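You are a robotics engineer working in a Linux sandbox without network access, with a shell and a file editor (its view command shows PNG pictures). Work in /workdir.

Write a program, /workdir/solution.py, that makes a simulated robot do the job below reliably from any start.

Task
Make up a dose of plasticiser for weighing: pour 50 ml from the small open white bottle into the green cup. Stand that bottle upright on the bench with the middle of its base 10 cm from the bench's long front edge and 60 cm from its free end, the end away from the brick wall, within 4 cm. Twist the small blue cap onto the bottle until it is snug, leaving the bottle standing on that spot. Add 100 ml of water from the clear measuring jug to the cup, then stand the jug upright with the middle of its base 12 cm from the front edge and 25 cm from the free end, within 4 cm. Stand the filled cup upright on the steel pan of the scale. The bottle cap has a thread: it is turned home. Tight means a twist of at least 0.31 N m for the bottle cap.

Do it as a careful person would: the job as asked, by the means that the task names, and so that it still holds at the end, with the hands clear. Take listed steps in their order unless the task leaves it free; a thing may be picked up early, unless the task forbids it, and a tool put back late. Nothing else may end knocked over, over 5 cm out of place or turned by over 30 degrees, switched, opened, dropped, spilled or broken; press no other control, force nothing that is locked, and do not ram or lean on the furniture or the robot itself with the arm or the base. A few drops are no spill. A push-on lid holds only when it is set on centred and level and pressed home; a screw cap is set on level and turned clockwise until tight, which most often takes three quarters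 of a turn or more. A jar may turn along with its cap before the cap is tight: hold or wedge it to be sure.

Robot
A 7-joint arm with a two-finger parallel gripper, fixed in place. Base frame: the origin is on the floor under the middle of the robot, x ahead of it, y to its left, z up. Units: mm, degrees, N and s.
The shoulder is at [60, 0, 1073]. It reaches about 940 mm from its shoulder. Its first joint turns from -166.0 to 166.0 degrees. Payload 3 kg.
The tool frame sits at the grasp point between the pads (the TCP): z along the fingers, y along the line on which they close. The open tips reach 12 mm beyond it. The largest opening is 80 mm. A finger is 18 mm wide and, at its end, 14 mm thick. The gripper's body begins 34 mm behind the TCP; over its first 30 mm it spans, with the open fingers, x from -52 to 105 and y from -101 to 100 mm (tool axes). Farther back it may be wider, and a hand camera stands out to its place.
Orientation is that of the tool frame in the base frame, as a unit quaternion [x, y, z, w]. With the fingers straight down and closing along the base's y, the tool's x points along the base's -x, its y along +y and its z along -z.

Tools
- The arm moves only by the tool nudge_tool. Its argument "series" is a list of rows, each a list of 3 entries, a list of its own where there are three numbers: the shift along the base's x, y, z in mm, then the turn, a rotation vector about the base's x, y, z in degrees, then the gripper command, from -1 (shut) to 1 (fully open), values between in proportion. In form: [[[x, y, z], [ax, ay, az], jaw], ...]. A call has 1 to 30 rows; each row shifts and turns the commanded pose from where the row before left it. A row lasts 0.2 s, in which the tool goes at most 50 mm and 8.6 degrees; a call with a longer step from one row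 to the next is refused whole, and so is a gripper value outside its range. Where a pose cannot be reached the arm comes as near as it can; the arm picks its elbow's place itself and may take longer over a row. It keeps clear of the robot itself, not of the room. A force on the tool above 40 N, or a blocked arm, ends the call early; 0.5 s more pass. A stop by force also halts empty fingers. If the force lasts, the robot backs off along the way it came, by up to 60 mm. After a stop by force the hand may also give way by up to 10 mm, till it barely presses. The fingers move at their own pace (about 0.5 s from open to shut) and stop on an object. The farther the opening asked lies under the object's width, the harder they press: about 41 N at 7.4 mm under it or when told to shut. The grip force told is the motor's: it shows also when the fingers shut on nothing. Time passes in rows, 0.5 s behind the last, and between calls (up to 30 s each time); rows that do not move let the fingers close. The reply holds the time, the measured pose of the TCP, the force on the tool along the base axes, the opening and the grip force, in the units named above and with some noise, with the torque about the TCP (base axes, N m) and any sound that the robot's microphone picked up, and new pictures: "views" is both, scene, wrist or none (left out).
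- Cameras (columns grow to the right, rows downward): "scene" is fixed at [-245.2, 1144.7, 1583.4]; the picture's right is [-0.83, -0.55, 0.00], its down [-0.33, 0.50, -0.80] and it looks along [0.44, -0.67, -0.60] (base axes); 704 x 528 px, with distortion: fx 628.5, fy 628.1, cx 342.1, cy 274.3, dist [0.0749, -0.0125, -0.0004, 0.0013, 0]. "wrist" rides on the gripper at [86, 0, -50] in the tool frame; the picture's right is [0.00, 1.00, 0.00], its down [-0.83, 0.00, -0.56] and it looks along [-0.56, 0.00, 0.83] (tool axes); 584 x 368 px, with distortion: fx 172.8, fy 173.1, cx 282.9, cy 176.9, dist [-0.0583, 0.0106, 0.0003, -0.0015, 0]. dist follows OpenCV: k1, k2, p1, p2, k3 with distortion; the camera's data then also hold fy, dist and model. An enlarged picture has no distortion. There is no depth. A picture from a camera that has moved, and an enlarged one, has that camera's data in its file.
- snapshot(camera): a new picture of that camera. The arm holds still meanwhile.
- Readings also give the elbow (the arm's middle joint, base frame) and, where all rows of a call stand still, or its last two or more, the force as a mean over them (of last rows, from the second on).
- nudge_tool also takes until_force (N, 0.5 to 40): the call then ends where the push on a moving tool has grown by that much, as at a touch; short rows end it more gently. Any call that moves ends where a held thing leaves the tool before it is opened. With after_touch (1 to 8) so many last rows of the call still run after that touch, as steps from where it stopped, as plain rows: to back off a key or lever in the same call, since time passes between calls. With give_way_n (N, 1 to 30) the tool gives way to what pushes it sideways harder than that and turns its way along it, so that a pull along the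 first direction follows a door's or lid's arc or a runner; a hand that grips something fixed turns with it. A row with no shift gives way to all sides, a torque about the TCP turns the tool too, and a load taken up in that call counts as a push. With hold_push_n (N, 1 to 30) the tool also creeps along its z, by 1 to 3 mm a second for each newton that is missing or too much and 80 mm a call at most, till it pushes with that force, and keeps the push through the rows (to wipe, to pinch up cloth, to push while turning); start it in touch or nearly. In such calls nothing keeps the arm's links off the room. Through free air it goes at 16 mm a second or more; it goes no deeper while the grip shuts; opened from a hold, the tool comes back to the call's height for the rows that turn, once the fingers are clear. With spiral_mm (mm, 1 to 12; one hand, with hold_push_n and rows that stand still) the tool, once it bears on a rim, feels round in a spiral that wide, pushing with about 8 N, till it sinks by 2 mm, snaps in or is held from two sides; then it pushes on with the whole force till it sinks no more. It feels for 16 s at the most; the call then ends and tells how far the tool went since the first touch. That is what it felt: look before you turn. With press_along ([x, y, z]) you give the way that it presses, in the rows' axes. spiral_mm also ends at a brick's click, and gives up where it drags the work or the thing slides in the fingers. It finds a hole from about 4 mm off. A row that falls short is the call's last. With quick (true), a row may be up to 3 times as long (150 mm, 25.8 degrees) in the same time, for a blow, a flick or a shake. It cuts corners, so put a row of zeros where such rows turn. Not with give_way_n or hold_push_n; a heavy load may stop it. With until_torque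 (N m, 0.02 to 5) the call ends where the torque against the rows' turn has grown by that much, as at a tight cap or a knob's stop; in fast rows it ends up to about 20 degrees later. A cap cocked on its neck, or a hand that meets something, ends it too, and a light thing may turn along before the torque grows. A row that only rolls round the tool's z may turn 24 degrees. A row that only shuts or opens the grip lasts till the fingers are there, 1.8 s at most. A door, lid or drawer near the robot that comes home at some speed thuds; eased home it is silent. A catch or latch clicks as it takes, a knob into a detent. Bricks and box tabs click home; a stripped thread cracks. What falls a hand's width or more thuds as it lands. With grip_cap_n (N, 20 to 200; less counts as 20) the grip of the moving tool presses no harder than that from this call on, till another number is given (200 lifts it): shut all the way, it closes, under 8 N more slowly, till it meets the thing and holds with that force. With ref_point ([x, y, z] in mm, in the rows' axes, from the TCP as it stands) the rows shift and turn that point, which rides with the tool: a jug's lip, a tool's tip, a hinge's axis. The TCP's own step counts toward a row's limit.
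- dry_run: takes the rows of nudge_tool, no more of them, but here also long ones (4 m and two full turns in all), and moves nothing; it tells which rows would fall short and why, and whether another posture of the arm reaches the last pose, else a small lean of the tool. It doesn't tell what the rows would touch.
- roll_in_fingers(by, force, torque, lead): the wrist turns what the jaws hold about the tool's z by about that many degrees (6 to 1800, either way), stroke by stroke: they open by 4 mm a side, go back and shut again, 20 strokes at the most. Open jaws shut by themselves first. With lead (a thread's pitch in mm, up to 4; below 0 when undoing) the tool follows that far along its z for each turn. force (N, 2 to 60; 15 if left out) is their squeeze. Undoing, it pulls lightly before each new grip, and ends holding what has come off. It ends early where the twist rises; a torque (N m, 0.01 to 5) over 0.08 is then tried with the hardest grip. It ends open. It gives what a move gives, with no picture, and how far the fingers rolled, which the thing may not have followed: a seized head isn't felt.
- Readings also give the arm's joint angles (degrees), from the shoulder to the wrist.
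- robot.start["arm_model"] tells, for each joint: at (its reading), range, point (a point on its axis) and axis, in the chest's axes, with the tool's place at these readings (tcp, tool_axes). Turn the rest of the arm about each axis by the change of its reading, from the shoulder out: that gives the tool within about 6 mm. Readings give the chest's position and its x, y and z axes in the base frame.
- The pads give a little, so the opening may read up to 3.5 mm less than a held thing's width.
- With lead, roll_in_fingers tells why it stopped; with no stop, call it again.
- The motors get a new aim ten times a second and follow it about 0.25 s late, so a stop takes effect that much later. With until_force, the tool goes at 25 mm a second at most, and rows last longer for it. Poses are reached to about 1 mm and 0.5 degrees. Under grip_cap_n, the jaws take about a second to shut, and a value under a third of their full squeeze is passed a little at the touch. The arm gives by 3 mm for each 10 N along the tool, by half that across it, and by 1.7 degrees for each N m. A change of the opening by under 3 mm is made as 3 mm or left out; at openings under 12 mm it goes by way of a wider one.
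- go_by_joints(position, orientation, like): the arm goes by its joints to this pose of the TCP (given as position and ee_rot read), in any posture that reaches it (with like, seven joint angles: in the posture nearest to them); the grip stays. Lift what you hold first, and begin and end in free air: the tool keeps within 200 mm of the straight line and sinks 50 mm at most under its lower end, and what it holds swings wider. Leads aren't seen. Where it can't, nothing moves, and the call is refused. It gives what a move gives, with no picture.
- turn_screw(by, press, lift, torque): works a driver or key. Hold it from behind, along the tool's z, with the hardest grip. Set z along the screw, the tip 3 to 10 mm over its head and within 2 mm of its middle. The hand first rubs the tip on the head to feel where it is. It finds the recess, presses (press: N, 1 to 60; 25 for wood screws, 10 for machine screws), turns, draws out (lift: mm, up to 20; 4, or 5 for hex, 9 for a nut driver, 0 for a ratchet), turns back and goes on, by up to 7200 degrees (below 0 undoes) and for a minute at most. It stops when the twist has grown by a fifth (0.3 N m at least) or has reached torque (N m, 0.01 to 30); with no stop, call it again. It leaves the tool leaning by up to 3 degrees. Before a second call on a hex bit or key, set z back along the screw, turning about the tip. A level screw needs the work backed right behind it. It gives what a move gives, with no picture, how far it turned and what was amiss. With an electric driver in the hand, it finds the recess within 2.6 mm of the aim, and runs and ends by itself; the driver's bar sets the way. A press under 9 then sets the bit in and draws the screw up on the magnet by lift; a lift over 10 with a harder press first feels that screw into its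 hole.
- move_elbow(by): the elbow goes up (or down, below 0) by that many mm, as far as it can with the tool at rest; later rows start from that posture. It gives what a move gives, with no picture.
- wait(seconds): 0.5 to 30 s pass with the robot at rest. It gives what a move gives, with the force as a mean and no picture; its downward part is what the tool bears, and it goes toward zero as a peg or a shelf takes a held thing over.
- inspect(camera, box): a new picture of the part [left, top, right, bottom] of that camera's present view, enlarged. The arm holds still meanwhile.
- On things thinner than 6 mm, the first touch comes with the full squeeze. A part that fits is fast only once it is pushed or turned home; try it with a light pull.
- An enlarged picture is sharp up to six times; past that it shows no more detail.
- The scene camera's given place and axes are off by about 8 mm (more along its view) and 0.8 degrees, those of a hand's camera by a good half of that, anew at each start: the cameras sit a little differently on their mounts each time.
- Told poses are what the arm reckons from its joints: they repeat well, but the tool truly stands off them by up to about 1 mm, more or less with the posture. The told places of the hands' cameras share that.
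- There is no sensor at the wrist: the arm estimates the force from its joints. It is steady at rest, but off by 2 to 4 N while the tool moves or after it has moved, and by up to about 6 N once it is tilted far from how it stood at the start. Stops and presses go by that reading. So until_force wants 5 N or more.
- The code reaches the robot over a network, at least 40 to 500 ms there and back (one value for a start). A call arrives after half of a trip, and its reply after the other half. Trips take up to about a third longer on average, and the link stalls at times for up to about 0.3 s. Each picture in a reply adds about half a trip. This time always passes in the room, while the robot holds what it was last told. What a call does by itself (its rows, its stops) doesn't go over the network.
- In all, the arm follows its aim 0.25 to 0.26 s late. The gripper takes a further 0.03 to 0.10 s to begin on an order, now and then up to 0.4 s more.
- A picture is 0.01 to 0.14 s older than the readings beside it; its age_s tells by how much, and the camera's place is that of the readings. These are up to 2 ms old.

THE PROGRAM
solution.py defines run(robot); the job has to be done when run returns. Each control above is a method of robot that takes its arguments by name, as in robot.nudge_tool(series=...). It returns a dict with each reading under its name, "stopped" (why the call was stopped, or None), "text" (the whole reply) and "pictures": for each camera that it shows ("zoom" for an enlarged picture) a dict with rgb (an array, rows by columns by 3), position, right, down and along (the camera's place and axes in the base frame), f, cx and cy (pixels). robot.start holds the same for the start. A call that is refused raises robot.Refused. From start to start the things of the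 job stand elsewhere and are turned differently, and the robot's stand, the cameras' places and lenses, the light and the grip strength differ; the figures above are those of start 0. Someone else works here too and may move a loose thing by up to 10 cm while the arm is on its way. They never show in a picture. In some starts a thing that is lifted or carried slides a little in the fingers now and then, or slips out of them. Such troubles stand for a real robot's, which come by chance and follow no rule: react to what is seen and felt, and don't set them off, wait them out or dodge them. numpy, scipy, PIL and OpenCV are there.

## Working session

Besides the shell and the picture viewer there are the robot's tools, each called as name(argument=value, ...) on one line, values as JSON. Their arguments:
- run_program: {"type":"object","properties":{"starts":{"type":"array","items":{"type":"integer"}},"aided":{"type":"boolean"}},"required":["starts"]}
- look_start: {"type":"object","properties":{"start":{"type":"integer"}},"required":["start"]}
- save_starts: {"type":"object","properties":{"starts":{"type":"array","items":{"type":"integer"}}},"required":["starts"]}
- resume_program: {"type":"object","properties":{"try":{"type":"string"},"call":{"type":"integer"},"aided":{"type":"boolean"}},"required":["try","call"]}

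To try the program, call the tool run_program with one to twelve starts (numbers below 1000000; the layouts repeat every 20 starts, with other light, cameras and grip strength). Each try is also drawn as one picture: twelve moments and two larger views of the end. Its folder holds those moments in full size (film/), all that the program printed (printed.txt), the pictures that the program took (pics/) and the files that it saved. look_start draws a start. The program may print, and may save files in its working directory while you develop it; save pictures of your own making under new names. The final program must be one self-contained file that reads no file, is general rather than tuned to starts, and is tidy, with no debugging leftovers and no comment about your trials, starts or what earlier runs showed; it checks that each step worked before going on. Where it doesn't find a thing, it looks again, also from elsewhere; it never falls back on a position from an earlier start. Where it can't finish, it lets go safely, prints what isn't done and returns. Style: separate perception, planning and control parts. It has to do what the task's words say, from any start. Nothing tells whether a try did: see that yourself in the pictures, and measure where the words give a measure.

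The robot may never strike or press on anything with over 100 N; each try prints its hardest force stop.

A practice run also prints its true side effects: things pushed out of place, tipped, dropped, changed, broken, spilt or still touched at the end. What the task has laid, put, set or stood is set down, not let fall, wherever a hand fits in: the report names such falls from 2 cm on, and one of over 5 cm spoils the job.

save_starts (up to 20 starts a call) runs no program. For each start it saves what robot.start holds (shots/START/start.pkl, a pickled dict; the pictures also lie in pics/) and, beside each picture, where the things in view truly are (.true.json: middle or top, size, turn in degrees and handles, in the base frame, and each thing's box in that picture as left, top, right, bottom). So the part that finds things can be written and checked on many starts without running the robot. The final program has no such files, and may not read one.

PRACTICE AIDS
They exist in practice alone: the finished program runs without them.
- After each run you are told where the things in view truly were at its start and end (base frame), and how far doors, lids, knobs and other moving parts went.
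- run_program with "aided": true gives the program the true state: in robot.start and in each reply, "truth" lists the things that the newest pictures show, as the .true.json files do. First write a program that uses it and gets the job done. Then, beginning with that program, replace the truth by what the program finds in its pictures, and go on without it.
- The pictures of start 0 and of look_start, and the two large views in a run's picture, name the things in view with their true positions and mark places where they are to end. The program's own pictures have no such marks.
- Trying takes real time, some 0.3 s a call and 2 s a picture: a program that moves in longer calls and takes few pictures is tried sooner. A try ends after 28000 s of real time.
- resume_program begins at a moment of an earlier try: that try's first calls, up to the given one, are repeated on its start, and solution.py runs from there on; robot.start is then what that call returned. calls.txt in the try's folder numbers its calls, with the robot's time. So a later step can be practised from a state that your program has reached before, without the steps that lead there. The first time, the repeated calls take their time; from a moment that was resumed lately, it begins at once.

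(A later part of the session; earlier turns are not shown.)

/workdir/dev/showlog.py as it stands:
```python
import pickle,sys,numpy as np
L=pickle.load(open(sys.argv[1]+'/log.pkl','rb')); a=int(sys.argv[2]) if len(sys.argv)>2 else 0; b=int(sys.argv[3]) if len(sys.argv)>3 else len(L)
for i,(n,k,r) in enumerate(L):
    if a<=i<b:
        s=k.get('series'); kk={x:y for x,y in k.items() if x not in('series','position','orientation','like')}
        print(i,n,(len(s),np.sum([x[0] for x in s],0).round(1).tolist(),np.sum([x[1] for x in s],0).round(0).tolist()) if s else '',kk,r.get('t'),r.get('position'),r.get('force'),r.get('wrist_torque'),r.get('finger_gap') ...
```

```bash
cd /workdir && python3 dev/showlog.py runs/015_start26 26 45 | cut -c1-250; python3 dev/showlog.py runs/015_start21 154 215 | cut -c1-200 | head -40
```

```text
26 snapshot  {'camera': 'wrist'} None None None None None 
27 nudge_tool (2, [0.0, 0.0, 0.0], [0.0, 0.0, 0.0]) {} 27.4 [492.4, 371.9, 1130.1] [2.5, 0.9, -2.1] [-0.33, 0.31, -0.16] 80.0 
28 go_by_joints  {} 28.7 [508.1, 365.8, 1227.9] [0.3, 1.5, -1.5] [-0.13, 0.14, 0.0] 80.0 
29 go_by_joints  {} 31.1 [551.5, 291.1, 1050.2] [2.0, -1.1, -3.5] [0.18, 0.36, 0.07] 80.0 
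30 nudge_tool (1, [-0.3, -0.3, -0.2], [0.0, -0.0, -0.0]) {} 32.0 [550.4, 290.0, 1049.7] [0.9, -0.3, -4.7] [0.32, 0.52, 0.06] 80.0 
31 inspect  {'camera': 'wrist', 'box': [233, 166, 330, 295]} None None None None None 
32 nudge_tool (8, [0.8, 0.5, -120.0], [0.0, 0.0, 0.0]) {} 34.4 [551.6, 290.8, 929.6] [0.6, 0.0, -3.9] [0.15, 0.53, 0.27] 80.0 
33 inspect  {'camera': 'wrist', 'box': [200, 25, 359, 269]} None None None None None 
34 nudge_tool (1, [-1.0, 0.4, 0.0], [0.0, 0.0, 0.0]) {} 35.4 [550.6, 291.1, 929.7] [1.1, -0.1, -4.4] [0.19, 0.6, 0.26] 80.0 
35 nudge_tool (18, [-60.6, 35.0, 0.0], [0.0, 0.0, 0.0]) {'until_force': 9.0} 39.6 [489.0, 325.7, 929.5] [0.4, -1.8, -3.9] [0.16, 0.41, 0.02] 80.0 
36 nudge_tool (2, [0.0, 0.0, 0.0], [0.0, 0.0, 0.0]) {} 40.8 [489.2, 325.7, 929.6] [0.4, -1.4, -3.5] [0.12, 0.4, 0.05] 69.9 
37 nudge_tool (5, [0.0, 0.0, 12.0], [0.0, 0.0, 0.0]) {} 42.4 [489.5, 325.3, 942.4] [0.5, -1.0, -7.5] [0.13, 0.51, 0.02] 69.9 
38 inspect  {'camera': 'wrist', 'box': [59, 45, 468, 368]} None None None None None 
39 nudge_tool (6, [0.0, 0.0, 103.0], [0.0, 0.0, 0.0]) {} 45.0 [489.1, 326.0, 1045.7] [0.2, 0.3, -2.9] [0.01, 0.5, 0.09] 18.4 stopped in row 6: the held thing left th
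154 nudge_tool (17, [71.7, -208.3, -130.5], [11.0, 43.0, 0.0]) {} 242.1 [461.2, 357.2, 960.6] [-0.3, 2.1, -2.3] [-0.05, -0.29, 0.46] 69.7 
155 inspect  {'camera': 'wrist', 'box': [0, 9, 495, 368]} None None None None None 
156 nudge_tool (4, [0.0, 0.0, -16.0], [0.0, 0.0, 0.0]) {} 244.0 [461.2, 357.7, 944.5] [0.5, 1.0, -1.6] [0.06, -0.24, 0.42] 69.7 
157 nudge_tool (20, [0.0, 0.0, -30.0], [0.0, 0.0, 0.0]) {'until_force': 8.0} 247.3 [461.0, 357.9, 930.4] [1.3, 1.2, -2.3] [0.25, -0.03, 0.43] 69.7 stopped in row 13: the force on the tool
158 nudge_tool (2, [0.0, 0.0, 0.0], [0.0, 0.0, 0.0]) {} 248.6 [461.8, 357.8, 930.3] [0.7, 1.0, -1.2] [0.19, -0.04, 0.32] 79.6 
159 nudge_tool (12, [67.6, -18.1, 120.0], [0.0, 0.0, 0.0]) {} 251.7 [529.3, 339.3, 1050.6] [-0.3, 1.3, -1.9] [-0.05, -0.15, 0.22] 79.6 
160 go_by_joints  {} 253.2 [479.5, 388.6, 1213.8] [-0.4, 1.1, -1.5] [0.19, -0.22, 0.1] 79.6 
161 go_by_joints  {} 255.0 [372.1, 429.9, 1163.6] [2.3, 1.0, 0.0] [-0.09, -0.04, 0.05] 79.6 
162 go_by_joints  {} 256.9 [274.0, 449.1, 1129.9] [0.5, -0.4, -0.8] [-0.11, -0.55, 0.42] 79.6 
163 inspect  {'camera': 'wrist', 'box': [231, 127, 328, 218]} None None None None None 
164 go_by_joints  {} 259.4 [475.5, 396.8, 1130.2] [0.4, 1.9, 0.1] [-0.11, -0.38, 0.33] 79.6 
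165 inspect  {'camera': 'wrist', 'box': [231, 133, 328, 212]} None None None None None 
166 go_by_joints  {} 261.3 [373.6, 445.8, 1323.9] [0.7, 0.3, -1.9] [-0.05, -0.35, 0.02] 79.6 
167 go_by_joints  {} 263.2 [213.5, 473.7, 1251.2] [0.5, 0.4, -1.2] [-0.33, -0.27, 0.04] 79.6 
168 go_by_joints  {} 265.1 [42.5, 416.1, 1130.7] [-0.9, -0.8, -0.4] [-0.29, -0.34, 0.0] 79.6 
169 inspect  {'camera': 'wrist', 'box': [186, 79, 371, 264]} None None None None None 
170 snapshot  {'camera': 'wrist'} None None None None None 
171 nudge_tool (2, [0.0, 0.0, 0.0], [0.0, 0.0, 0.0]) {} 269.1 [42.9, 416.4, 1130.5] [-1.2, -1.4, -0.1] [-0.27, -0.39, 0.0] 29.9 
172 go_by_joints  {} 270.9 [93.6, 507.5, 1082.6] [-0.5, 0.7, -1.4] [-0.07, -0.29, 0.04] 29.9 
173 nudge_tool (1, [-0.2, -0.2, 0.2], [0.0, -0.0, 0.0]) {} 271.8 [93.3, 507.4, 1082.7] [-0.4, 0.6, -1.3] [-0.05, -0.29, 0.03] 29.9 
174 inspect  {'camera': 'wrist', 'box': [207, 0, 469, 242]} None None None None None 
175 nudge_tool (1, [0.0, 0.0, 0.0], [0.0, 0.0, 0.0]) {} 273.0 [93.4, 507.4, 1082.7] [-0.4, 0.5, -1.3] [-0.03, -0.28, 0.03] 29.9 
176 go_by_joints  {} 275.3 [98.4, 475.7, 1101.8] [-0.4, 1.1, -1.5] [-0.29, -0.31, -0.06] 29.9 
177 go_by_joints  {} 277.5 [103.5, 445.6, 1118.1] [-1.1, 0.8, -1.6] [-0.09, -0.23, -0.05] 29.9 
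178 go_by_joints  {} 279.8 [108.5, 417.0, 1130.2] [-0.6, 0.7, -0.6] [-0.17, -0.27, -0.05] 29.9 
179 inspect  {'camera': 'wrist', 'box': [187, 78, 372, 264]} None None None None None 
180 snapshot  {'camera': 'wrist'} None None None None None 
181 nudge_tool (2, [0.0, 0.0, 0.0], [0.0, 0.0, 0.0]) {} 283.7 [108.4, 417.0, 1130.2] [-0.5, 0.6, -0.5] [-0.17, -0.28, -0.05] 29.9 
182 go_by_joints  {} 286.0 [101.7, 445.4, 1117.3] [0.3, 0.5, -0.8] [0.05, -0.18, 0.17] 29.9 
183 go_by_joints  {} 288.3 [97.6, 475.4, 1100.9] [0.7, 1.4, -1.3] [0.01, -0.28, 0.07] 29.9 
184 go_by_joints  {} 290.5 [93.4, 506.6, 1082.5] [0.7, -0.4, -0.6] [-0.16, -0.39, 0.05] 29.9 
185 nudge_tool (1, [-0.0, 0.2, 0.3], [0.0, -0.0, -0.0]) {} 291.4 [93.3, 506.7, 1082.7] [1.3, 0.1, -0.7] [-0.21, -0.18, 0.0] 29.9 
186 inspect  {'camera': 'wrist', 'box': [208, 0, 471, 242]} None None None None None 
187 nudge_tool (1, [0.0, 0.0, 0.0], [0.0, 0.0, 0.0]) {} 292.6 [93.4, 506.9, 1082.7] [1.3, 0.2, -0.8] [-0.22, -0.18, 0.0] 29.9 
188 go_by_joints  {} 294.5 [42.7, 472.2, 1130.5] [-1.0, -0.1, -1.1] [-0.38, -0.34, 0.04] 29.9 
189 inspect  {'camera': 'wrist', 'box': [186, 78, 371, 263]} None None None None None 
190 snapshot  {'camera': 'wrist'} None None None None None 
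191 nudge_tool (2, [0.0, 0.0, 0.0], [0.0, 0.0, 0.0]) {} 298.2 [42.8, 472.1, 1130.3] [-0.9, -0.2, -1.2] [-0.37, -0.34, 0.05] 29.9 
192 go_by_joints  {} 300.1 [94.0, 506.3, 1082.9] [1.1, 0.6, -2.1] [-0.42, -0.27, -0.15] 29.9 
193 nudge_tool (1, [0.1, 0.3, -0.1], [-0.0, -0.0, -0.0]) {} 301.0 [94.0, 506.3, 1083.0] [1.0, 1.0, -2.4] [-0.45, -0.29, -0.14] 29.9 
```

View /workdir/runs/015_start26/film.png

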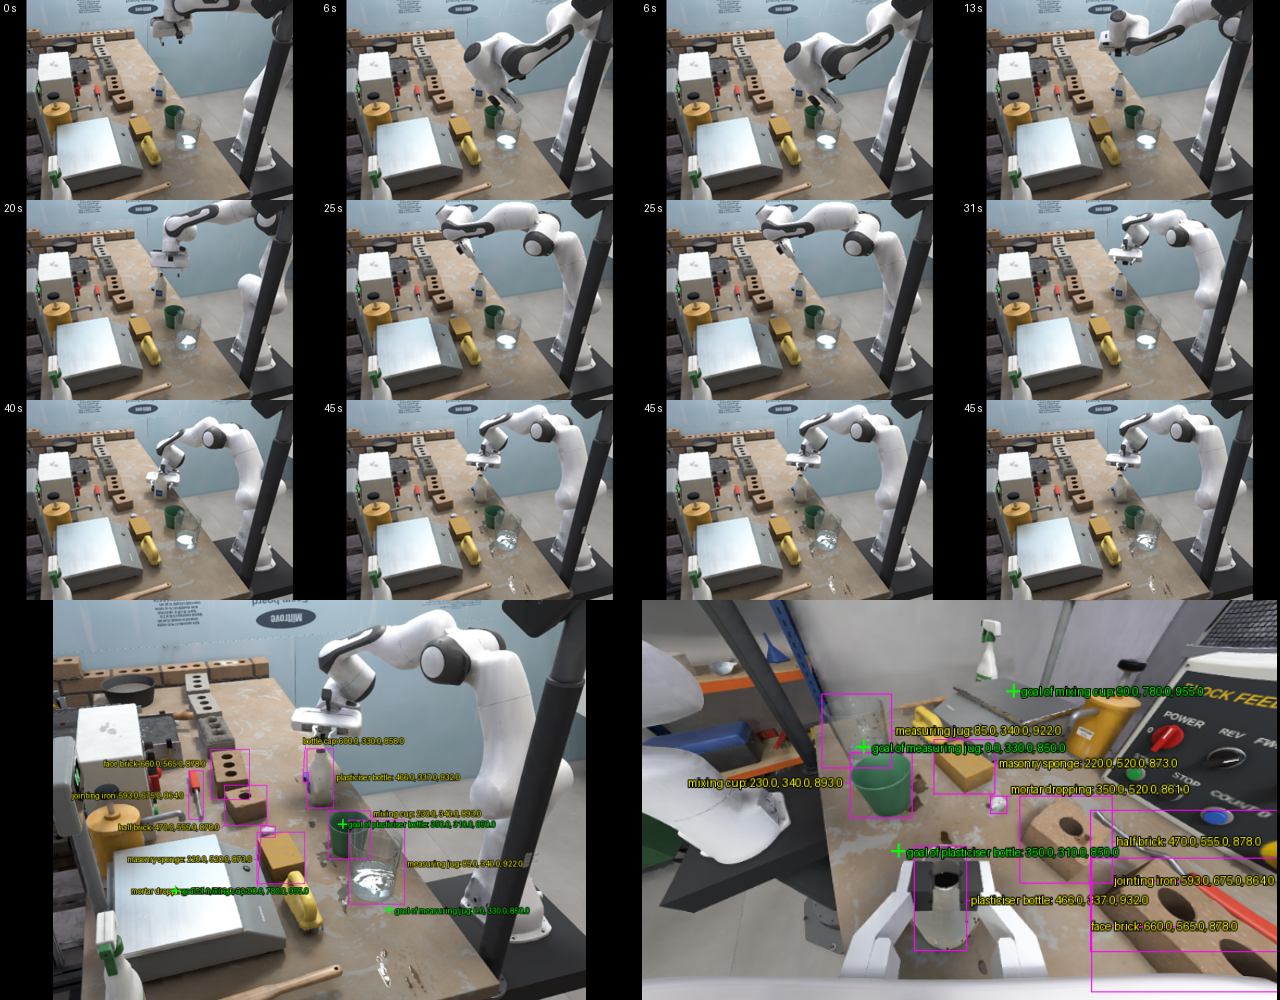

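```bash
cd /workdir; ls; ls src dev runs; wc -l src/*; cat src/10_model.py src/20_view.py
```

```text
dev
pics
runs
shots
solution.py
src
start0
dev:
__pycache__
base.py
cal.py
data.py
geo.py
kin.py
lib.py
m0.npy
mont.py
showlog.py
world.py

runs:
002_start0
003_start0
004_start0
005_start0
006_start0
007_start0
008_start0
008_start5
009_start5
010_start5
011_start5
013_start24
013_start35
014_start21
014_start22
014_start23
014_start26
014_start27
014_start29
014_start31
014_start32
014_start38
014_start39
015_start21
015_start26

src:
10_model.py
20_view.py
22_things.py
24_bench.py
26_close.py
30_plan.py
35_manoeuvre.py
40_control.py
45_observer.py
50_job.py
  150 src/10_model.py
  169 src/20_view.py
  155 src/22_things.py
   71 src/24_bench.py
   61 src/26_close.py
  264 src/30_plan.py
  257 src/35_manoeuvre.py
   89 src/40_control.py
  171 src/45_observer.py
  123 src/50_job.py
 1510 total
"""Dose plasticiser and water into the green cup, cap the bottle and stand the cup on the scale.

The file has five parts: the known shapes, perception, planning, control, and the job itself.
Lengths are in mm, angles in degrees (joint angles in radians), volumes in ml.
"""
import collections
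import copy
import itertools

import cv2
import numpy as np
from scipy.ndimage import map_coordinates
from scipy.optimize import least_squares
from scipy.spatial.transform import Rotation

# ======================================================================================
# The task and the shapes of its things
# ======================================================================================

PLASTICISER_DOSE = 50.0
WATER_DOSE = 100.0
BOTTLE_SPOT = (600.0, 100.0)        # from the bench's free end, from its front edge
JUG_SPOT = (250.0, 120.0)
SPOT_TOLERANCE = 40.0
TIGHT = 0.31                        # N m

BENCH_Z = 850.0
PAN_Z = 955.0
PAN_SIZE = (316.0, 230.0)
SCALE_FRONT = (196.0, 36.0)         # the housing's front edge: ahead of the pan's middle, over the bench

# Outlines of the round things as (radius, height) from the foot up.
OUTLINE = {
    "bottle": np.array([[35.0, 0.0], [35.0, 113.0], [16.0, 144.0], [16.0, 165.0]]),
    "cup": np.array([[39.0, 0.0], [52.0, 85.0]]),
    "jug": np.array([[50.0, 0.0], [60.0, 145.0]]),
    "cap": np.array([[19.0, 0.0], [19.0, 16.0]]),
}
HEIGHT = {name: outline[-1, 1] for name, outline in OUTLINE.items()}
JUG_SPOUT = 70.5                    # the spout's tip from the jug's axis
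JUG_HANDLE = (89.0, 102.5, 10.0)    # inner and outer face from the axis, half width
JUG_HANDLE_Z = (27.0, 138.0)

UP = np.array([0.0, 0.0, 1.0])


class Trouble(Exception):
    """A step did not work out."""


def heading(angle):
    """Level unit vector(s) at this angle from the base's x."""
    angle = np.radians(angle)
    return np.stack([np.cos(angle), np.sin(angle), np.zeros_like(angle)], -1)


def bearing(vector):
    return float(np.degrees(np.arctan2(vector[1], vector[0])))


def wrap(angle):
    return (angle + 180.0) % 360.0 - 180.0


def pose(position=(0.0, 0.0, 0.0), turn=(0.0, 0.0, 0.0)):
    """4 x 4 pose from a position and a rotation vector."""
    result = np.eye(4)
    result[:3, :3] = Rotation.from_rotvec(turn, degrees=True).as_matrix()
    result[:3, 3] = position
    return result


def aimed_pose(position, z, x):
    """Pose with its z along one direction and its x as near to another as can be."""
    z = np.asarray(z, float) / np.linalg.norm(z)
    x = np.asarray(x, float) - z * (z @ x)
    x /= np.linalg.norm(x)
    result = pose(position)
    result[:3, :3] = np.column_stack([x, np.cross(z, x), z])
    return result


def stance(keys):
    """Pose(s) of a vessel from (x, y, z, yaw, tilt): its foot, where it pours to, how far it leans."""
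    keys = np.asarray(keys, float)
    yaw, tilt = np.radians(keys[..., 3]), np.radians(keys[..., 4])
    cy, sy, ct, st = np.cos(yaw), np.sin(yaw), np.cos(tilt), np.sin(tilt)
    result = np.zeros(keys.shape[:-1] + (4, 4))
    result[..., :3, 0] = np.stack([cy * ct, sy * ct, -st], -1)
    result[..., :3, 1] = np.stack([-sy, cy, 0 * cy], -1)
    result[..., :3, 2] = np.stack([cy * st, sy * st, ct], -1)
    result[..., :3, 3] = keys[..., :3]
    result[..., 3, 3] = 1.0
    return result


def key_of(frame, yaw):
    """The stance nearest to a pose, its yaw taken near a given one."""
    yaw = yaw + wrap(bearing(frame[:3, 1]) - 90.0 - yaw)
    return np.r_[frame[:3, 3], yaw, np.degrees(np.arctan2(frame[:3, 2] @ heading(yaw), frame[2, 2]))]


def carried(frame, points):
    """Points given in a frame, expressed in that frame's parent."""
    return np.asarray(points, float) @ frame[:3, :3].T + frame[:3, 3]


def turn_between(start, end):
    """Rotation vector(s) in the base's axes that lead from one pose to the other."""
    relative = end[..., :3, :3] @ np.swapaxes(start[..., :3, :3], -1, -2)
    return Rotation.from_matrix(relative.reshape(-1, 3, 3)).as_rotvec(degrees=True).reshape(relative.shape[:-1])


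def blend(start, end, shares):
    """Poses on the straight way between two poses."""
    shares = np.asarray(shares, float)[:, None]
    result = np.tile(np.eye(4), (len(shares), 1, 1))
    result[:, :3, 3] = start[..., :3, 3] + shares * (end[..., :3, 3] - start[..., :3, 3])
    result[:, :3, :3] = (Rotation.from_rotvec(shares * turn_between(start, end), degrees=True).as_matrix()
                         @ start[..., :3, :3])
    return result


def circle(radius, count, start=0.0, end=360.0):
    return radius * heading(np.linspace(start, end, count, endpoint=False))


class Bench:
    """The bench's own axes: u from the free end along the front edge, v from that edge inward."""

    def __init__(self, corner, yaw):
        self.yaw = yaw
        self.frame = pose([corner[0], corner[1], BENCH_Z], [0.0, 0.0, yaw])

    def point(self, u, v, height=0.0):
        return carried(self.frame, [u, v, height])

    def local(self, points):
        return (np.asarray(points) - self.frame[:3, 3]) @ self.frame[:3, :3]


class Scene:
    """What is known of the workplace: the bench, the pan's middle, and each thing's foot and yaw."""

    def __init__(self, bench=None):
        self.bench = bench
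        self.pan = None
        self.foot = {}
        self.yaw = {}
        self.capped = False


# ======================================================================================
# Perception
# ======================================================================================

OFF_PICTURE = -100.0


class View:
    """A picture with its camera. The pictures of the hand's camera share one mount correction."""

    def __init__(self, picture, mount=None, tool=None, gap=0.0):
        self.told = aimed_pose(picture["position"], picture["along"], np.array(picture["right"], float))
        self.mount = mount
        self.lens = np.array([[picture["f"], 0.0, picture["cx"]],
                              [0.0, picture.get("fy", picture["f"]), picture["cy"]], [0.0, 0.0, 1.0]])
        self.dist = np.array(picture.get("dist", np.zeros(5)), float)
        levels = np.log(cv2.GaussianBlur(picture["rgb"].astype(np.float32), (0, 0), 0.7) + 8.0)
        self.hidden = np.zeros(levels.shape[:2], bool) if tool is None else self.hand_mask(levels.shape, tool, gap)
        levels[self.hidden] = np.nan
        red, green, blue = np.moveaxis(levels, 2, 0)
        self.channels = {"light": (red + green + blue) / 3.0, "pale": blue, "tan": red - blue,
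                         "white": 2.0 * blue - red,
                         "green": np.minimum(green - red, 2.0 * (green - blue) + 0.3),
                         "blue": np.minimum(blue - red, 2.0 * (blue - green) + 0.1)}
        greenish = cv2.dilate((self.channels["green"] > 0.22).astype(np.uint8), np.ones((5, 5), np.uint8)) > 0
        self.channels["glass"] = np.where(greenish, np.nan, self.channels["light"])

    @property
    def frame(self):
        return self.told if self.mount is None else self.told @ self.mount.correction

    @property
    def eye(self):
        return self.frame[:3, 3]

    def grain(self, point):
        """How many mm a pixel spans at a point."""
        return float(np.linalg.norm(point - self.eye)) / self.lens[0, 0]

    def hand_mask(self, shape, tool, gap):
        """The pixels that the fingers and the palm may cover."""
        columns, rows = np.meshgrid(np.arange(0, shape[1], 4) + 1.5, np.arange(0, shape[0], 4) + 1.5)
        camera = np.linalg.inv(tool) @ self.told
        rays = self.bearings(np.dstack([columns, rows])) @ camera[:3, :3].T
        hit = np.zeros(rows.shape, bool)
        for side in (-1.0, 1.0):
            for low, high in (((-14, gap / 2 - 5, -18), (15, gap / 2 + 22, 17)),
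                              ((-16, gap / 2 - 3, -50), (18, gap / 2 + 32, -12)),
                              ((-35, 0, -110), (37, 110, -35))):
                spans = (np.array([low, high]) * [1.0, side, 1.0] - camera[:3, 3])[:, None, None] / (rays + 1e-9)
                hit |= np.maximum(spans.min(0).max(-1), 0.0) < spans.max(0).min(-1)
        return np.kron(hit, np.ones((4, 4), bool))[:shape[0], :shape[1]]

    def hide(self, name, frame):
        """Blank out where a thing in this pose shows."""
        mask = np.zeros(self.hidden.shape, np.uint8)
        rings = [self.project(carried(frame, circle(radius + 2.0, 36) + height * UP)) for radius, height in OUTLINE[name]]
        for pair in zip(rings, rings[1:]):
            pixels = np.vstack(pair)
            pixels = pixels[(pixels != OFF_PICTURE).any(1)]
            if len(pixels) > 2:
                cv2.fillConvexPoly(mask, cv2.convexHull(pixels.round().astype(np.int32)), 1)
        self.channels = {key: np.where(mask > 0, np.nan, channel) for key, channel in self.channels.items()}

    def bearings(self, pixels):
        """Rays through pixels in the camera's own axes."""
        flat = cv2.undistortPoints(np.reshape(pixels, (-1, 1, 2)).astype(float), self.lens, self.dist)
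        return np.column_stack([flat[:, 0], np.ones(len(flat))]).reshape(np.shape(pixels)[:-1] + (3,))

    def project(self, points):
        local = (points - self.eye) @ self.frame[:3, :3]
        depth = np.maximum(local[..., 2], 1e-3)
        x, y = local[..., 0] / depth, local[..., 1] / depth
        r2 = np.minimum(x * x + y * y, 6.0)
        k1, k2, p1, p2, k3 = self.dist
        gain = 1.0 + r2 * (k1 + r2 * (k2 + r2 * k3))
        x, y = (x * gain + 2 * p1 * x * y + p2 * (r2 + 2 * x * x), y * gain + p1 * (r2 + 2 * y * y) + 2 * p2 * x * y)
        pixels = np.stack([x, y], -1) * np.diag(self.lens)[:2] + self.lens[:2, 2]
        return np.where((r2 < 6.0)[..., None] & (local[..., 2:] > 1.0), pixels, OFF_PICTURE)

    def sample(self, channel, points):
        """A channel's values where these points show; NaN where they don't."""
        pixels = self.project(points)
        return map_coordinates(self.channels[channel], [pixels[..., 1], pixels[..., 0]], order=1, cval=np.nan)


def grid(frame, xs, ys):
    """Points of a frame's level plane, rows along y and columns along x."""
    x, y = np.meshgrid(xs, ys)
    return carried(frame, np.dstack([x, y, np.zeros_like(x)]))


def smoothed(chart, sigma):
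    """Gaussian mean of a chart that has gaps."""
    known = np.isfinite(chart)
    total, weight = (cv2.GaussianBlur(layer.astype(np.float32), (0, 0), sigma)
                     for layer in (np.where(known, chart, 0.0), known))
    return np.where(known, total / np.maximum(weight, 1e-6), np.nan)


class Mount:
    """How the hand's camera sits off its told place, learnt from the marks on the bench top."""

    PATCH, REACH, GRAIN = 12, 11, 1.5       # half a patch and how far it is sought, in cells; mm a cell

    def __init__(self):
        self.error = np.zeros(6)
        self.correction = np.eye(4)
        self.views = []
        self.links = []

    def chart(self, view, bench):
        points = grid(bench.frame, np.arange(0.0, 1100.0, self.GRAIN), np.arange(0.0, 300.0, self.GRAIN))
        chart = view.sample("pale", points)
        drop = view.eye - points
        chart[np.linalg.norm(drop, axis=2) ** 2 / drop[..., 2] / view.lens[0, 0] > 3.2] = np.nan
        return points, (smoothed(chart, 0.8) - smoothed(chart, 5.0)).astype(np.float32)

    def matches(self, first, second):
        """Cells of one chart and where the other shows the same marks."""
        half, wide = self.PATCH, self.PATCH + self.REACH
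        usable = [cv2.erode(np.isfinite(chart).astype(np.uint8), np.ones((2 * size + 1,) * 2, np.uint8), borderValue=0)
                  for chart, size in ((first, half), (second, wide))]
        pairs = []
        for row, column in np.argwhere((usable[0] & usable[1])[::half, ::half]) * half:
            fit = cv2.matchTemplate(second[row - wide:row + wide + 1, column - wide:column + wide + 1],
                                    first[row - half:row + half + 1, column - half:column + half + 1],
                                    cv2.TM_CCOEFF_NORMED)
            i, j = np.unravel_index(np.argmax(fit), fit.shape)
            if fit[i, j] < 0.75 or not (0 < i < 2 * self.REACH and 0 < j < 2 * self.REACH):
                continue
            top = fit[i - 1:i + 2, j - 1:j + 2]
            mixed = (top[0, 0] + top[2, 2] - top[0, 2] - top[2, 0]) / 4.0
            bend = np.array([[top[0, 1] + top[2, 1] - 2 * top[1, 1], mixed], [mixed, top[1, 0] + top[1, 2] - 2 * top[1, 1]]])
            if np.linalg.eigvalsh(bend).max() < -0.04:
                fine = -np.linalg.solve(bend, [(top[2, 1] - top[0, 1]) / 2.0, (top[1, 2] - top[1, 0]) / 2.0])
                pairs.append([[row, column], [row + i - self.REACH + fine[0], column + j - self.REACH + fine[1]]])
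        return np.reshape(pairs, (-1, 2, 2))

    def learn(self, views, bench):
        """Match these views with the earlier ones and with each other, then fit the mount anew."""
        charts = [self.chart(view, bench)[1] for view in self.views]
        for view in views:
            chart = self.chart(view, bench)[1]
            for other, other_chart in zip(self.views, charts):
                cells = self.matches(other_chart, chart) if np.abs(other.told - view.told).max() > 0.05 else []
                if len(cells) >= 4:
                    points = carried(bench.frame, np.dstack([cells[..., ::-1] * self.GRAIN, 0.0 * cells[..., 0]]))
                    self.links.append([(each.told, each.bearings(each.project(points[:, k])))
                                       for k, each in enumerate((other, view))])
            self.views.append(view)
            charts.append(chart)
        for loss, scale in (("soft_l1", 1.0), ("cauchy", 0.4)):
            self.error = least_squares(self.misfit, self.error, loss=loss, f_scale=scale).x
        self.correction = pose(self.error[:3], self.error[3:])

    def misfit(self, error):
        """How far the two sightings of each mark lie apart on the bench, and a pull toward no error."""
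        parts = [error / [8.0, 8.0, 8.0, 1.0, 1.0, 1.0] * 0.3]
        for link in self.links:
            places = []
            for told, bearings in link:
                frame = told @ pose(error[:3], error[3:])
                rays = bearings @ frame[:3, :3].T
                places.append(frame[:2, 3] + rays[:, :2] * (BENCH_Z - frame[2, 3]) / rays[:, 2:])
            parts.append((places[0] - places[1]).ravel())
        return np.concatenate(parts)
```

```bash
cd /workdir; cat src/22_things.py src/26_close.py
```

```text
# ---- finding the round things

# Rings that give a thing away from above: channel, height, (radius, weight) pairs, the contrast that counts fully.
RINGS = {
    "cup": [("green", 85.0, ((46.0, 1.0), (58.0, -1.0)), 0.3), ("green", 85.0, ((25.0, 1.0), (85.0, -1.0)), 0.3)],
    "cap": [("blue", 16.0, ((14.0, 1.0), (25.0, -1.0)), 0.4)],
    "bottle": [("light", 160.0, ((6.0, -1.0), (16.0, 1.0)), 1.0), ("pale", 113.0, ((31.0, 1.0), (40.0, -1.0)), 0.25)],
    "jug": [("glass", 145.0, ((55.0, -0.7), (59.0, 1.0), (63.0, -0.3)), 0.05),
            ("tan", 18.0, ((43.0, -1.0), (56.0, 1.0)), 0.08)],
}
# The channel in which a thing stands out from its ground, and the contrast that counts fully.
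STANDS_OUT = {"cup": ("green", 0.45), "cap": ("blue", 0.8), "bottle": ("white", 0.3)}
LEAST_SUPPORT = {"cup": 0.5, "cap": 0.55, "bottle": 0.55, "jug": 0.55}
JUG_RIM = np.array([[0, 70.0], [6, 69.3], [12, 66.6], [18, 63.9], [24, 61.5], [30, 60.1], [38, 59.3], [48, 58.9]])
MOUTH_RADIUS = 14.8


class Edge:
    """Points along an edge of a thing, and how a channel changes across it."""

    STEP = ((-1.0, 1.0), (1.0, -1.0))
    LINE = ((-1.0, -0.6), (0.0, 1.0), (1.0, -0.4))

    def __init__(self, channel, points, outward, full, taps=STEP, signed=True):
        self.channel, self.points, self.outward = channel, points, outward
        self.full, self.taps, self.signed = full, taps, signed

    def evidence(self, view, frames, width):
        """From -1 to 1 for each point (NaN if unseen), with the thing in each of these poses."""
        axes = np.swapaxes(frames[:, :3, :3], 1, 2)
        contrast = sum(weight * view.sample(self.channel, (self.points + offset * width * self.outward) @ axes
                                            + frames[:, None, :3, 3]) for offset, weight in self.taps)
        return np.tanh((contrast if self.signed else np.abs(contrast)) / self.full * 1.2)


def support(view, edges, frames, width, shown=0.4):
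    """Mean evidence of the edges' visible points, less where under this share of them shows."""
    evidence = np.concatenate([edge.evidence(view, frames, width) for edge in edges], 1)
    return np.nansum(evidence, 1) / np.maximum(np.isfinite(evidence).sum(1), shown * evidence.shape[1])


def is_inside(name, points):
    radius = np.interp(points[..., 2], OUTLINE[name][:, 1], OUTLINE[name][:, 0], left=0.0, right=0.0)
    return np.hypot(points[..., 0], points[..., 1]) < radius


def silhouette(name, eye):
    """Points of a round thing's silhouette and the ways out of it, for an eye in the thing's frame."""
    outline = OUTLINE[name]
    count = 72 if outline[:, 0].max() > 30.0 else 48
    points = [circle(radius, count) + height * UP for radius, height in outline]
    outward = [circle(1.0, count)] * len(outline)
    for (r0, h0), (r1, h1) in zip(outline, outline[1:]):
        cosine = (r0 + (r1 - r0) / (h1 - h0) * (eye[2] - h0)) / max(np.hypot(*eye[:2]), 1e-6)
        shares = np.linspace(0.0, 1.0, int((h1 - h0) / 5.0) + 2)[1:-1, None]
        for side in (-1.0, 1.0) if abs(cosine) < 1.0 else ():
            radial = heading(bearing(eye) + side * np.degrees(np.arccos(cosine)))
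            points.append((r0 + shares * (r1 - r0)) * radial + (h0 + shares * (h1 - h0)) * UP)
            outward.append(radial + 0.0 * shares)
    points, outward = np.vstack(points), np.vstack(outward)
    sights = (eye - points) / np.linalg.norm(eye - points, axis=1, keepdims=True)
    along = (points + 1.5 * outward)[:, None] + np.arange(-200.0, 200.0, 1.0)[:, None] * sights[:, None]
    free = ~is_inside(name, along).any(1) & (np.abs((outward * sights).sum(1)) < 0.85)
    return points[free], outward[free]


def jug_edges():
    angles = np.r_[np.arange(-45.0, 45.0, 2.5), np.arange(45.0, 315.0, 5.0)]
    rim = np.interp(np.abs(wrap(angles)), *JUG_RIM.T)[:, None] * heading(angles) + HEIGHT["jug"] * UP
    outward = np.cross(np.roll(rim, -1, 0) - np.roll(rim, 1, 0), UP)
    outward /= np.linalg.norm(outward, axis=1, keepdims=True)
    sides = np.array([[x, y, 135.0] for x in np.arange(-92.0, -63.0, 2.5) for y in (-JUG_HANDLE[2], JUG_HANDLE[2])])
    return [Edge("glass", rim, outward, 0.06, Edge.LINE),
            Edge("pale", sides, sides * [0.0, 1.0 / JUG_HANDLE[2], 0.0], 0.12, signed=False),
            Edge("tan", circle(50.0, 24) + 15.0 * UP, circle(-3.0, 24), 0.08)]


def edges_of(name, view, frame):
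    if name == "jug":
        return jug_edges()
    channel, full = STANDS_OUT[name]
    return [Edge(channel, *silhouette(name, carried(np.linalg.inv(frame), view.eye)), full)]


def best_of(rate, start, steps, count=3, rounds=4):
    """Coarse-to-fine search on a grid round a start: (best point, its rating)."""
    best, steps = np.array(start, float), np.array(steps, float)
    for _ in range(rounds):
        spans = [np.arange(-count, count + 1) * step if step else [0.0] for step in steps]
        tried = best + np.array(list(itertools.product(*spans)))
        ratings = rate(tried)
        best, steps, count = tried[np.argmax(ratings)], steps / 2.5, 2
    return best, float(ratings.max())


def fit_thing(view, name, foot, yaw=None, reach=6.0):
    """Fit an upright thing near this foot: (foot, yaw, support). A jug's yaw is sought if not given."""
    key = np.r_[foot, yaw or 0.0, 0.0]
    edges = edges_of(name, view, stance(key))
    width = max(2.2 if name == "jug" else 1.0, 1.7 * view.grain(foot + HEIGHT[name] * UP))

    def rate(keys):
        return support(view, edges, stance(keys), width, 0.85 if name == "jug" else 0.5)

    step = 0.8 * width
    count = int(np.ceil(reach / step))
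    if name == "jug" and yaw is None:
        turned = key + np.arange(0.0, 360.0, 4.0)[:, None] * [0, 0, 0, 1, 0]
        key = max((best_of(rate, each, [step, step, 0, 0, 0], 2, 1) for each in turned), key=lambda found: found[1])[0]
        count = 2
    key, _ = best_of(rate, key, [step, step, 0, 0, 0], count, 1)
    key, rating = best_of(rate, key, [step / 2, step / 2, 0, 2.0 * (name == "jug"), 0], 2)
    return key[:3], key[3], rating


def ring_map(view, name, frame, xs, ys):
    """How much each cell of a level grid looks like the foot of this thing."""
    cell = xs[1] - xs[0]
    pad = int(90.0 / cell)
    wide = [np.arange(-pad, len(each) + pad) * cell + each[0] for each in (xs, ys)]
    total = np.zeros((len(ys), len(xs)))
    for channel, height, taps, full in RINGS[name]:
        chart = view.sample(channel, grid(frame, *wide) + height * UP)
        for radial in circle(1.0, 40):
            contrast = 0.0
            for radius, weight in taps:
                column, row = np.round(radial[:2] * radius / cell).astype(int) + pad
                contrast = contrast + weight * chart[row:row + len(ys), column:column + len(xs)]
            total += np.nan_to_num(np.clip(contrast / full, -1.0, 1.0))
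    return total / (40 * len(RINGS[name]))


def likely_feet(view, name, frame, xs, ys, count=3):
    """The best matches for a thing in a region of a level frame, the best first: (foot, yaw, support)."""
    ratings = ring_map(view, name, frame, xs, ys)
    feet = grid(frame, xs, ys)
    found = []
    for _ in range(count):
        foot = feet[np.unravel_index(np.argmax(ratings), ratings.shape)]
        found.append(fit_thing(view, name, foot, reach=12.0))
        ratings = np.where(np.linalg.norm(feet - foot, axis=2) < 30.0, -1.0, ratings)
    return sorted(found, key=lambda each: -each[2])


def has_dark_mouth(view, foot):
    """Whether the top of a bottle at this foot shows an opening."""
    top = foot + HEIGHT["bottle"] * UP
    away = (top - view.eye) * [1.0, 1.0, 0.0] / (view.eye[2] - top[2])
    if np.linalg.norm(away) > 0.8:
        return True
    inside = view.sample("light", top - 9.0 * away + circle(3.0, 8))
    rim = view.sample("light", top + circle(MOUTH_RADIUS, 24))
    return bool(np.nanmedian(np.r_[rim, -9.0]) - np.nanmedian(np.r_[inside, 9.0]) > 0.5)


# ---- close looks: what the hand holds, the bottle's mouth, the level in the cup

CUP_FLOOR = 2.5                     # the inner floor's height
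CUP_INNER = (36.5, 0.153)           # the inner radius there, and its growth with height


def mouth_edges():
    ring = circle(1.0, 72)
    return [Edge("light", (MOUTH_RADIUS - 1.0) * ring + HEIGHT["bottle"] * UP, -ring, 0.5)]


def fit_mouth(view, foot):
    """The bottle's foot as its mouth shows it, and the support for that."""
    key, rating = np.r_[foot, 0.0, 0.0], 0.0
    for width, step, count in ((1.2, 0.8, 7), (0.6, 0.25, 3)):
        key, rating = best_of(lambda keys: support(view, mouth_edges(), stance(keys), width),
                              key, [step, step, 0, 0, 0], count, 2)
    return key[:3], rating


def fit_held(view, name, tool, held):
    """A held thing's pose in the tool, allowing for a slide or turn on the pads, and the support for it."""
    def slid(tried):
        return np.array([pose([x, y, z], [0.0, turn, 0.0]) for x, y, z, turn in tried]) @ held

    best, rating = np.zeros(4), 0.0
    for width, steps, count in ((3.0, [3.0, 0.0, 3.0, 2.5], 4), (1.5, [1.0, 0.7, 1.0, 1.0], 2), (0.8, [0.4, 0.3, 0.4, 0.4], 2)):
        edges = edges_of(name, view, tool @ slid([best])[0])[:1]
        if name == "bottle":
            edges = [Edge("light", edges[0].points, edges[0].outward, 0.4, signed=False)] + mouth_edges()
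        width = max(width, 2.0 * (name == "jug"))
        best, rating = best_of(lambda tried: support(view, edges, tool @ slid(tried), width), best, steps, count, 2)
    return slid([best])[0], rating


def cup_volume(level):
    depth = max(level - CUP_FLOOR, 0.0)
    low, high = CUP_INNER[0], CUP_INNER[0] + CUP_INNER[1] * depth
    return np.pi * depth * (low * low + low * high + high * high) / 3000.0


def wall_chart(view, cup, channel):
    """The cup's far inner wall, unrolled: (heights, a column of the channel for each way round)."""
    heights = np.arange(CUP_FLOOR - 6.0, 70.0, 0.1)
    ways = heading(bearing(cup - view.eye) + np.arange(-50.0, 50.1, 2.0))
    radii = CUP_INNER[0] + CUP_INNER[1] * (heights - CUP_FLOOR)
    return heights, view.sample(channel, cup + radii[:, None, None] * ways + heights[:, None, None] * UP)


def read_level(view, cup):
    """How high the liquid stands in the cup; its floor's height if none shows."""
    heights, chart = wall_chart(view, cup, "green")
    span = 12
    rise = np.nan_to_num(chart[2 * span:] - chart[:-2 * span])
    steepest = rise.argmax(0)
    sharp = rise.max(0) > 0.25
    if sharp.mean() < 0.4:
        return CUP_FLOOR
    return float(np.median(heights[steepest[sharp] + span]))
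```

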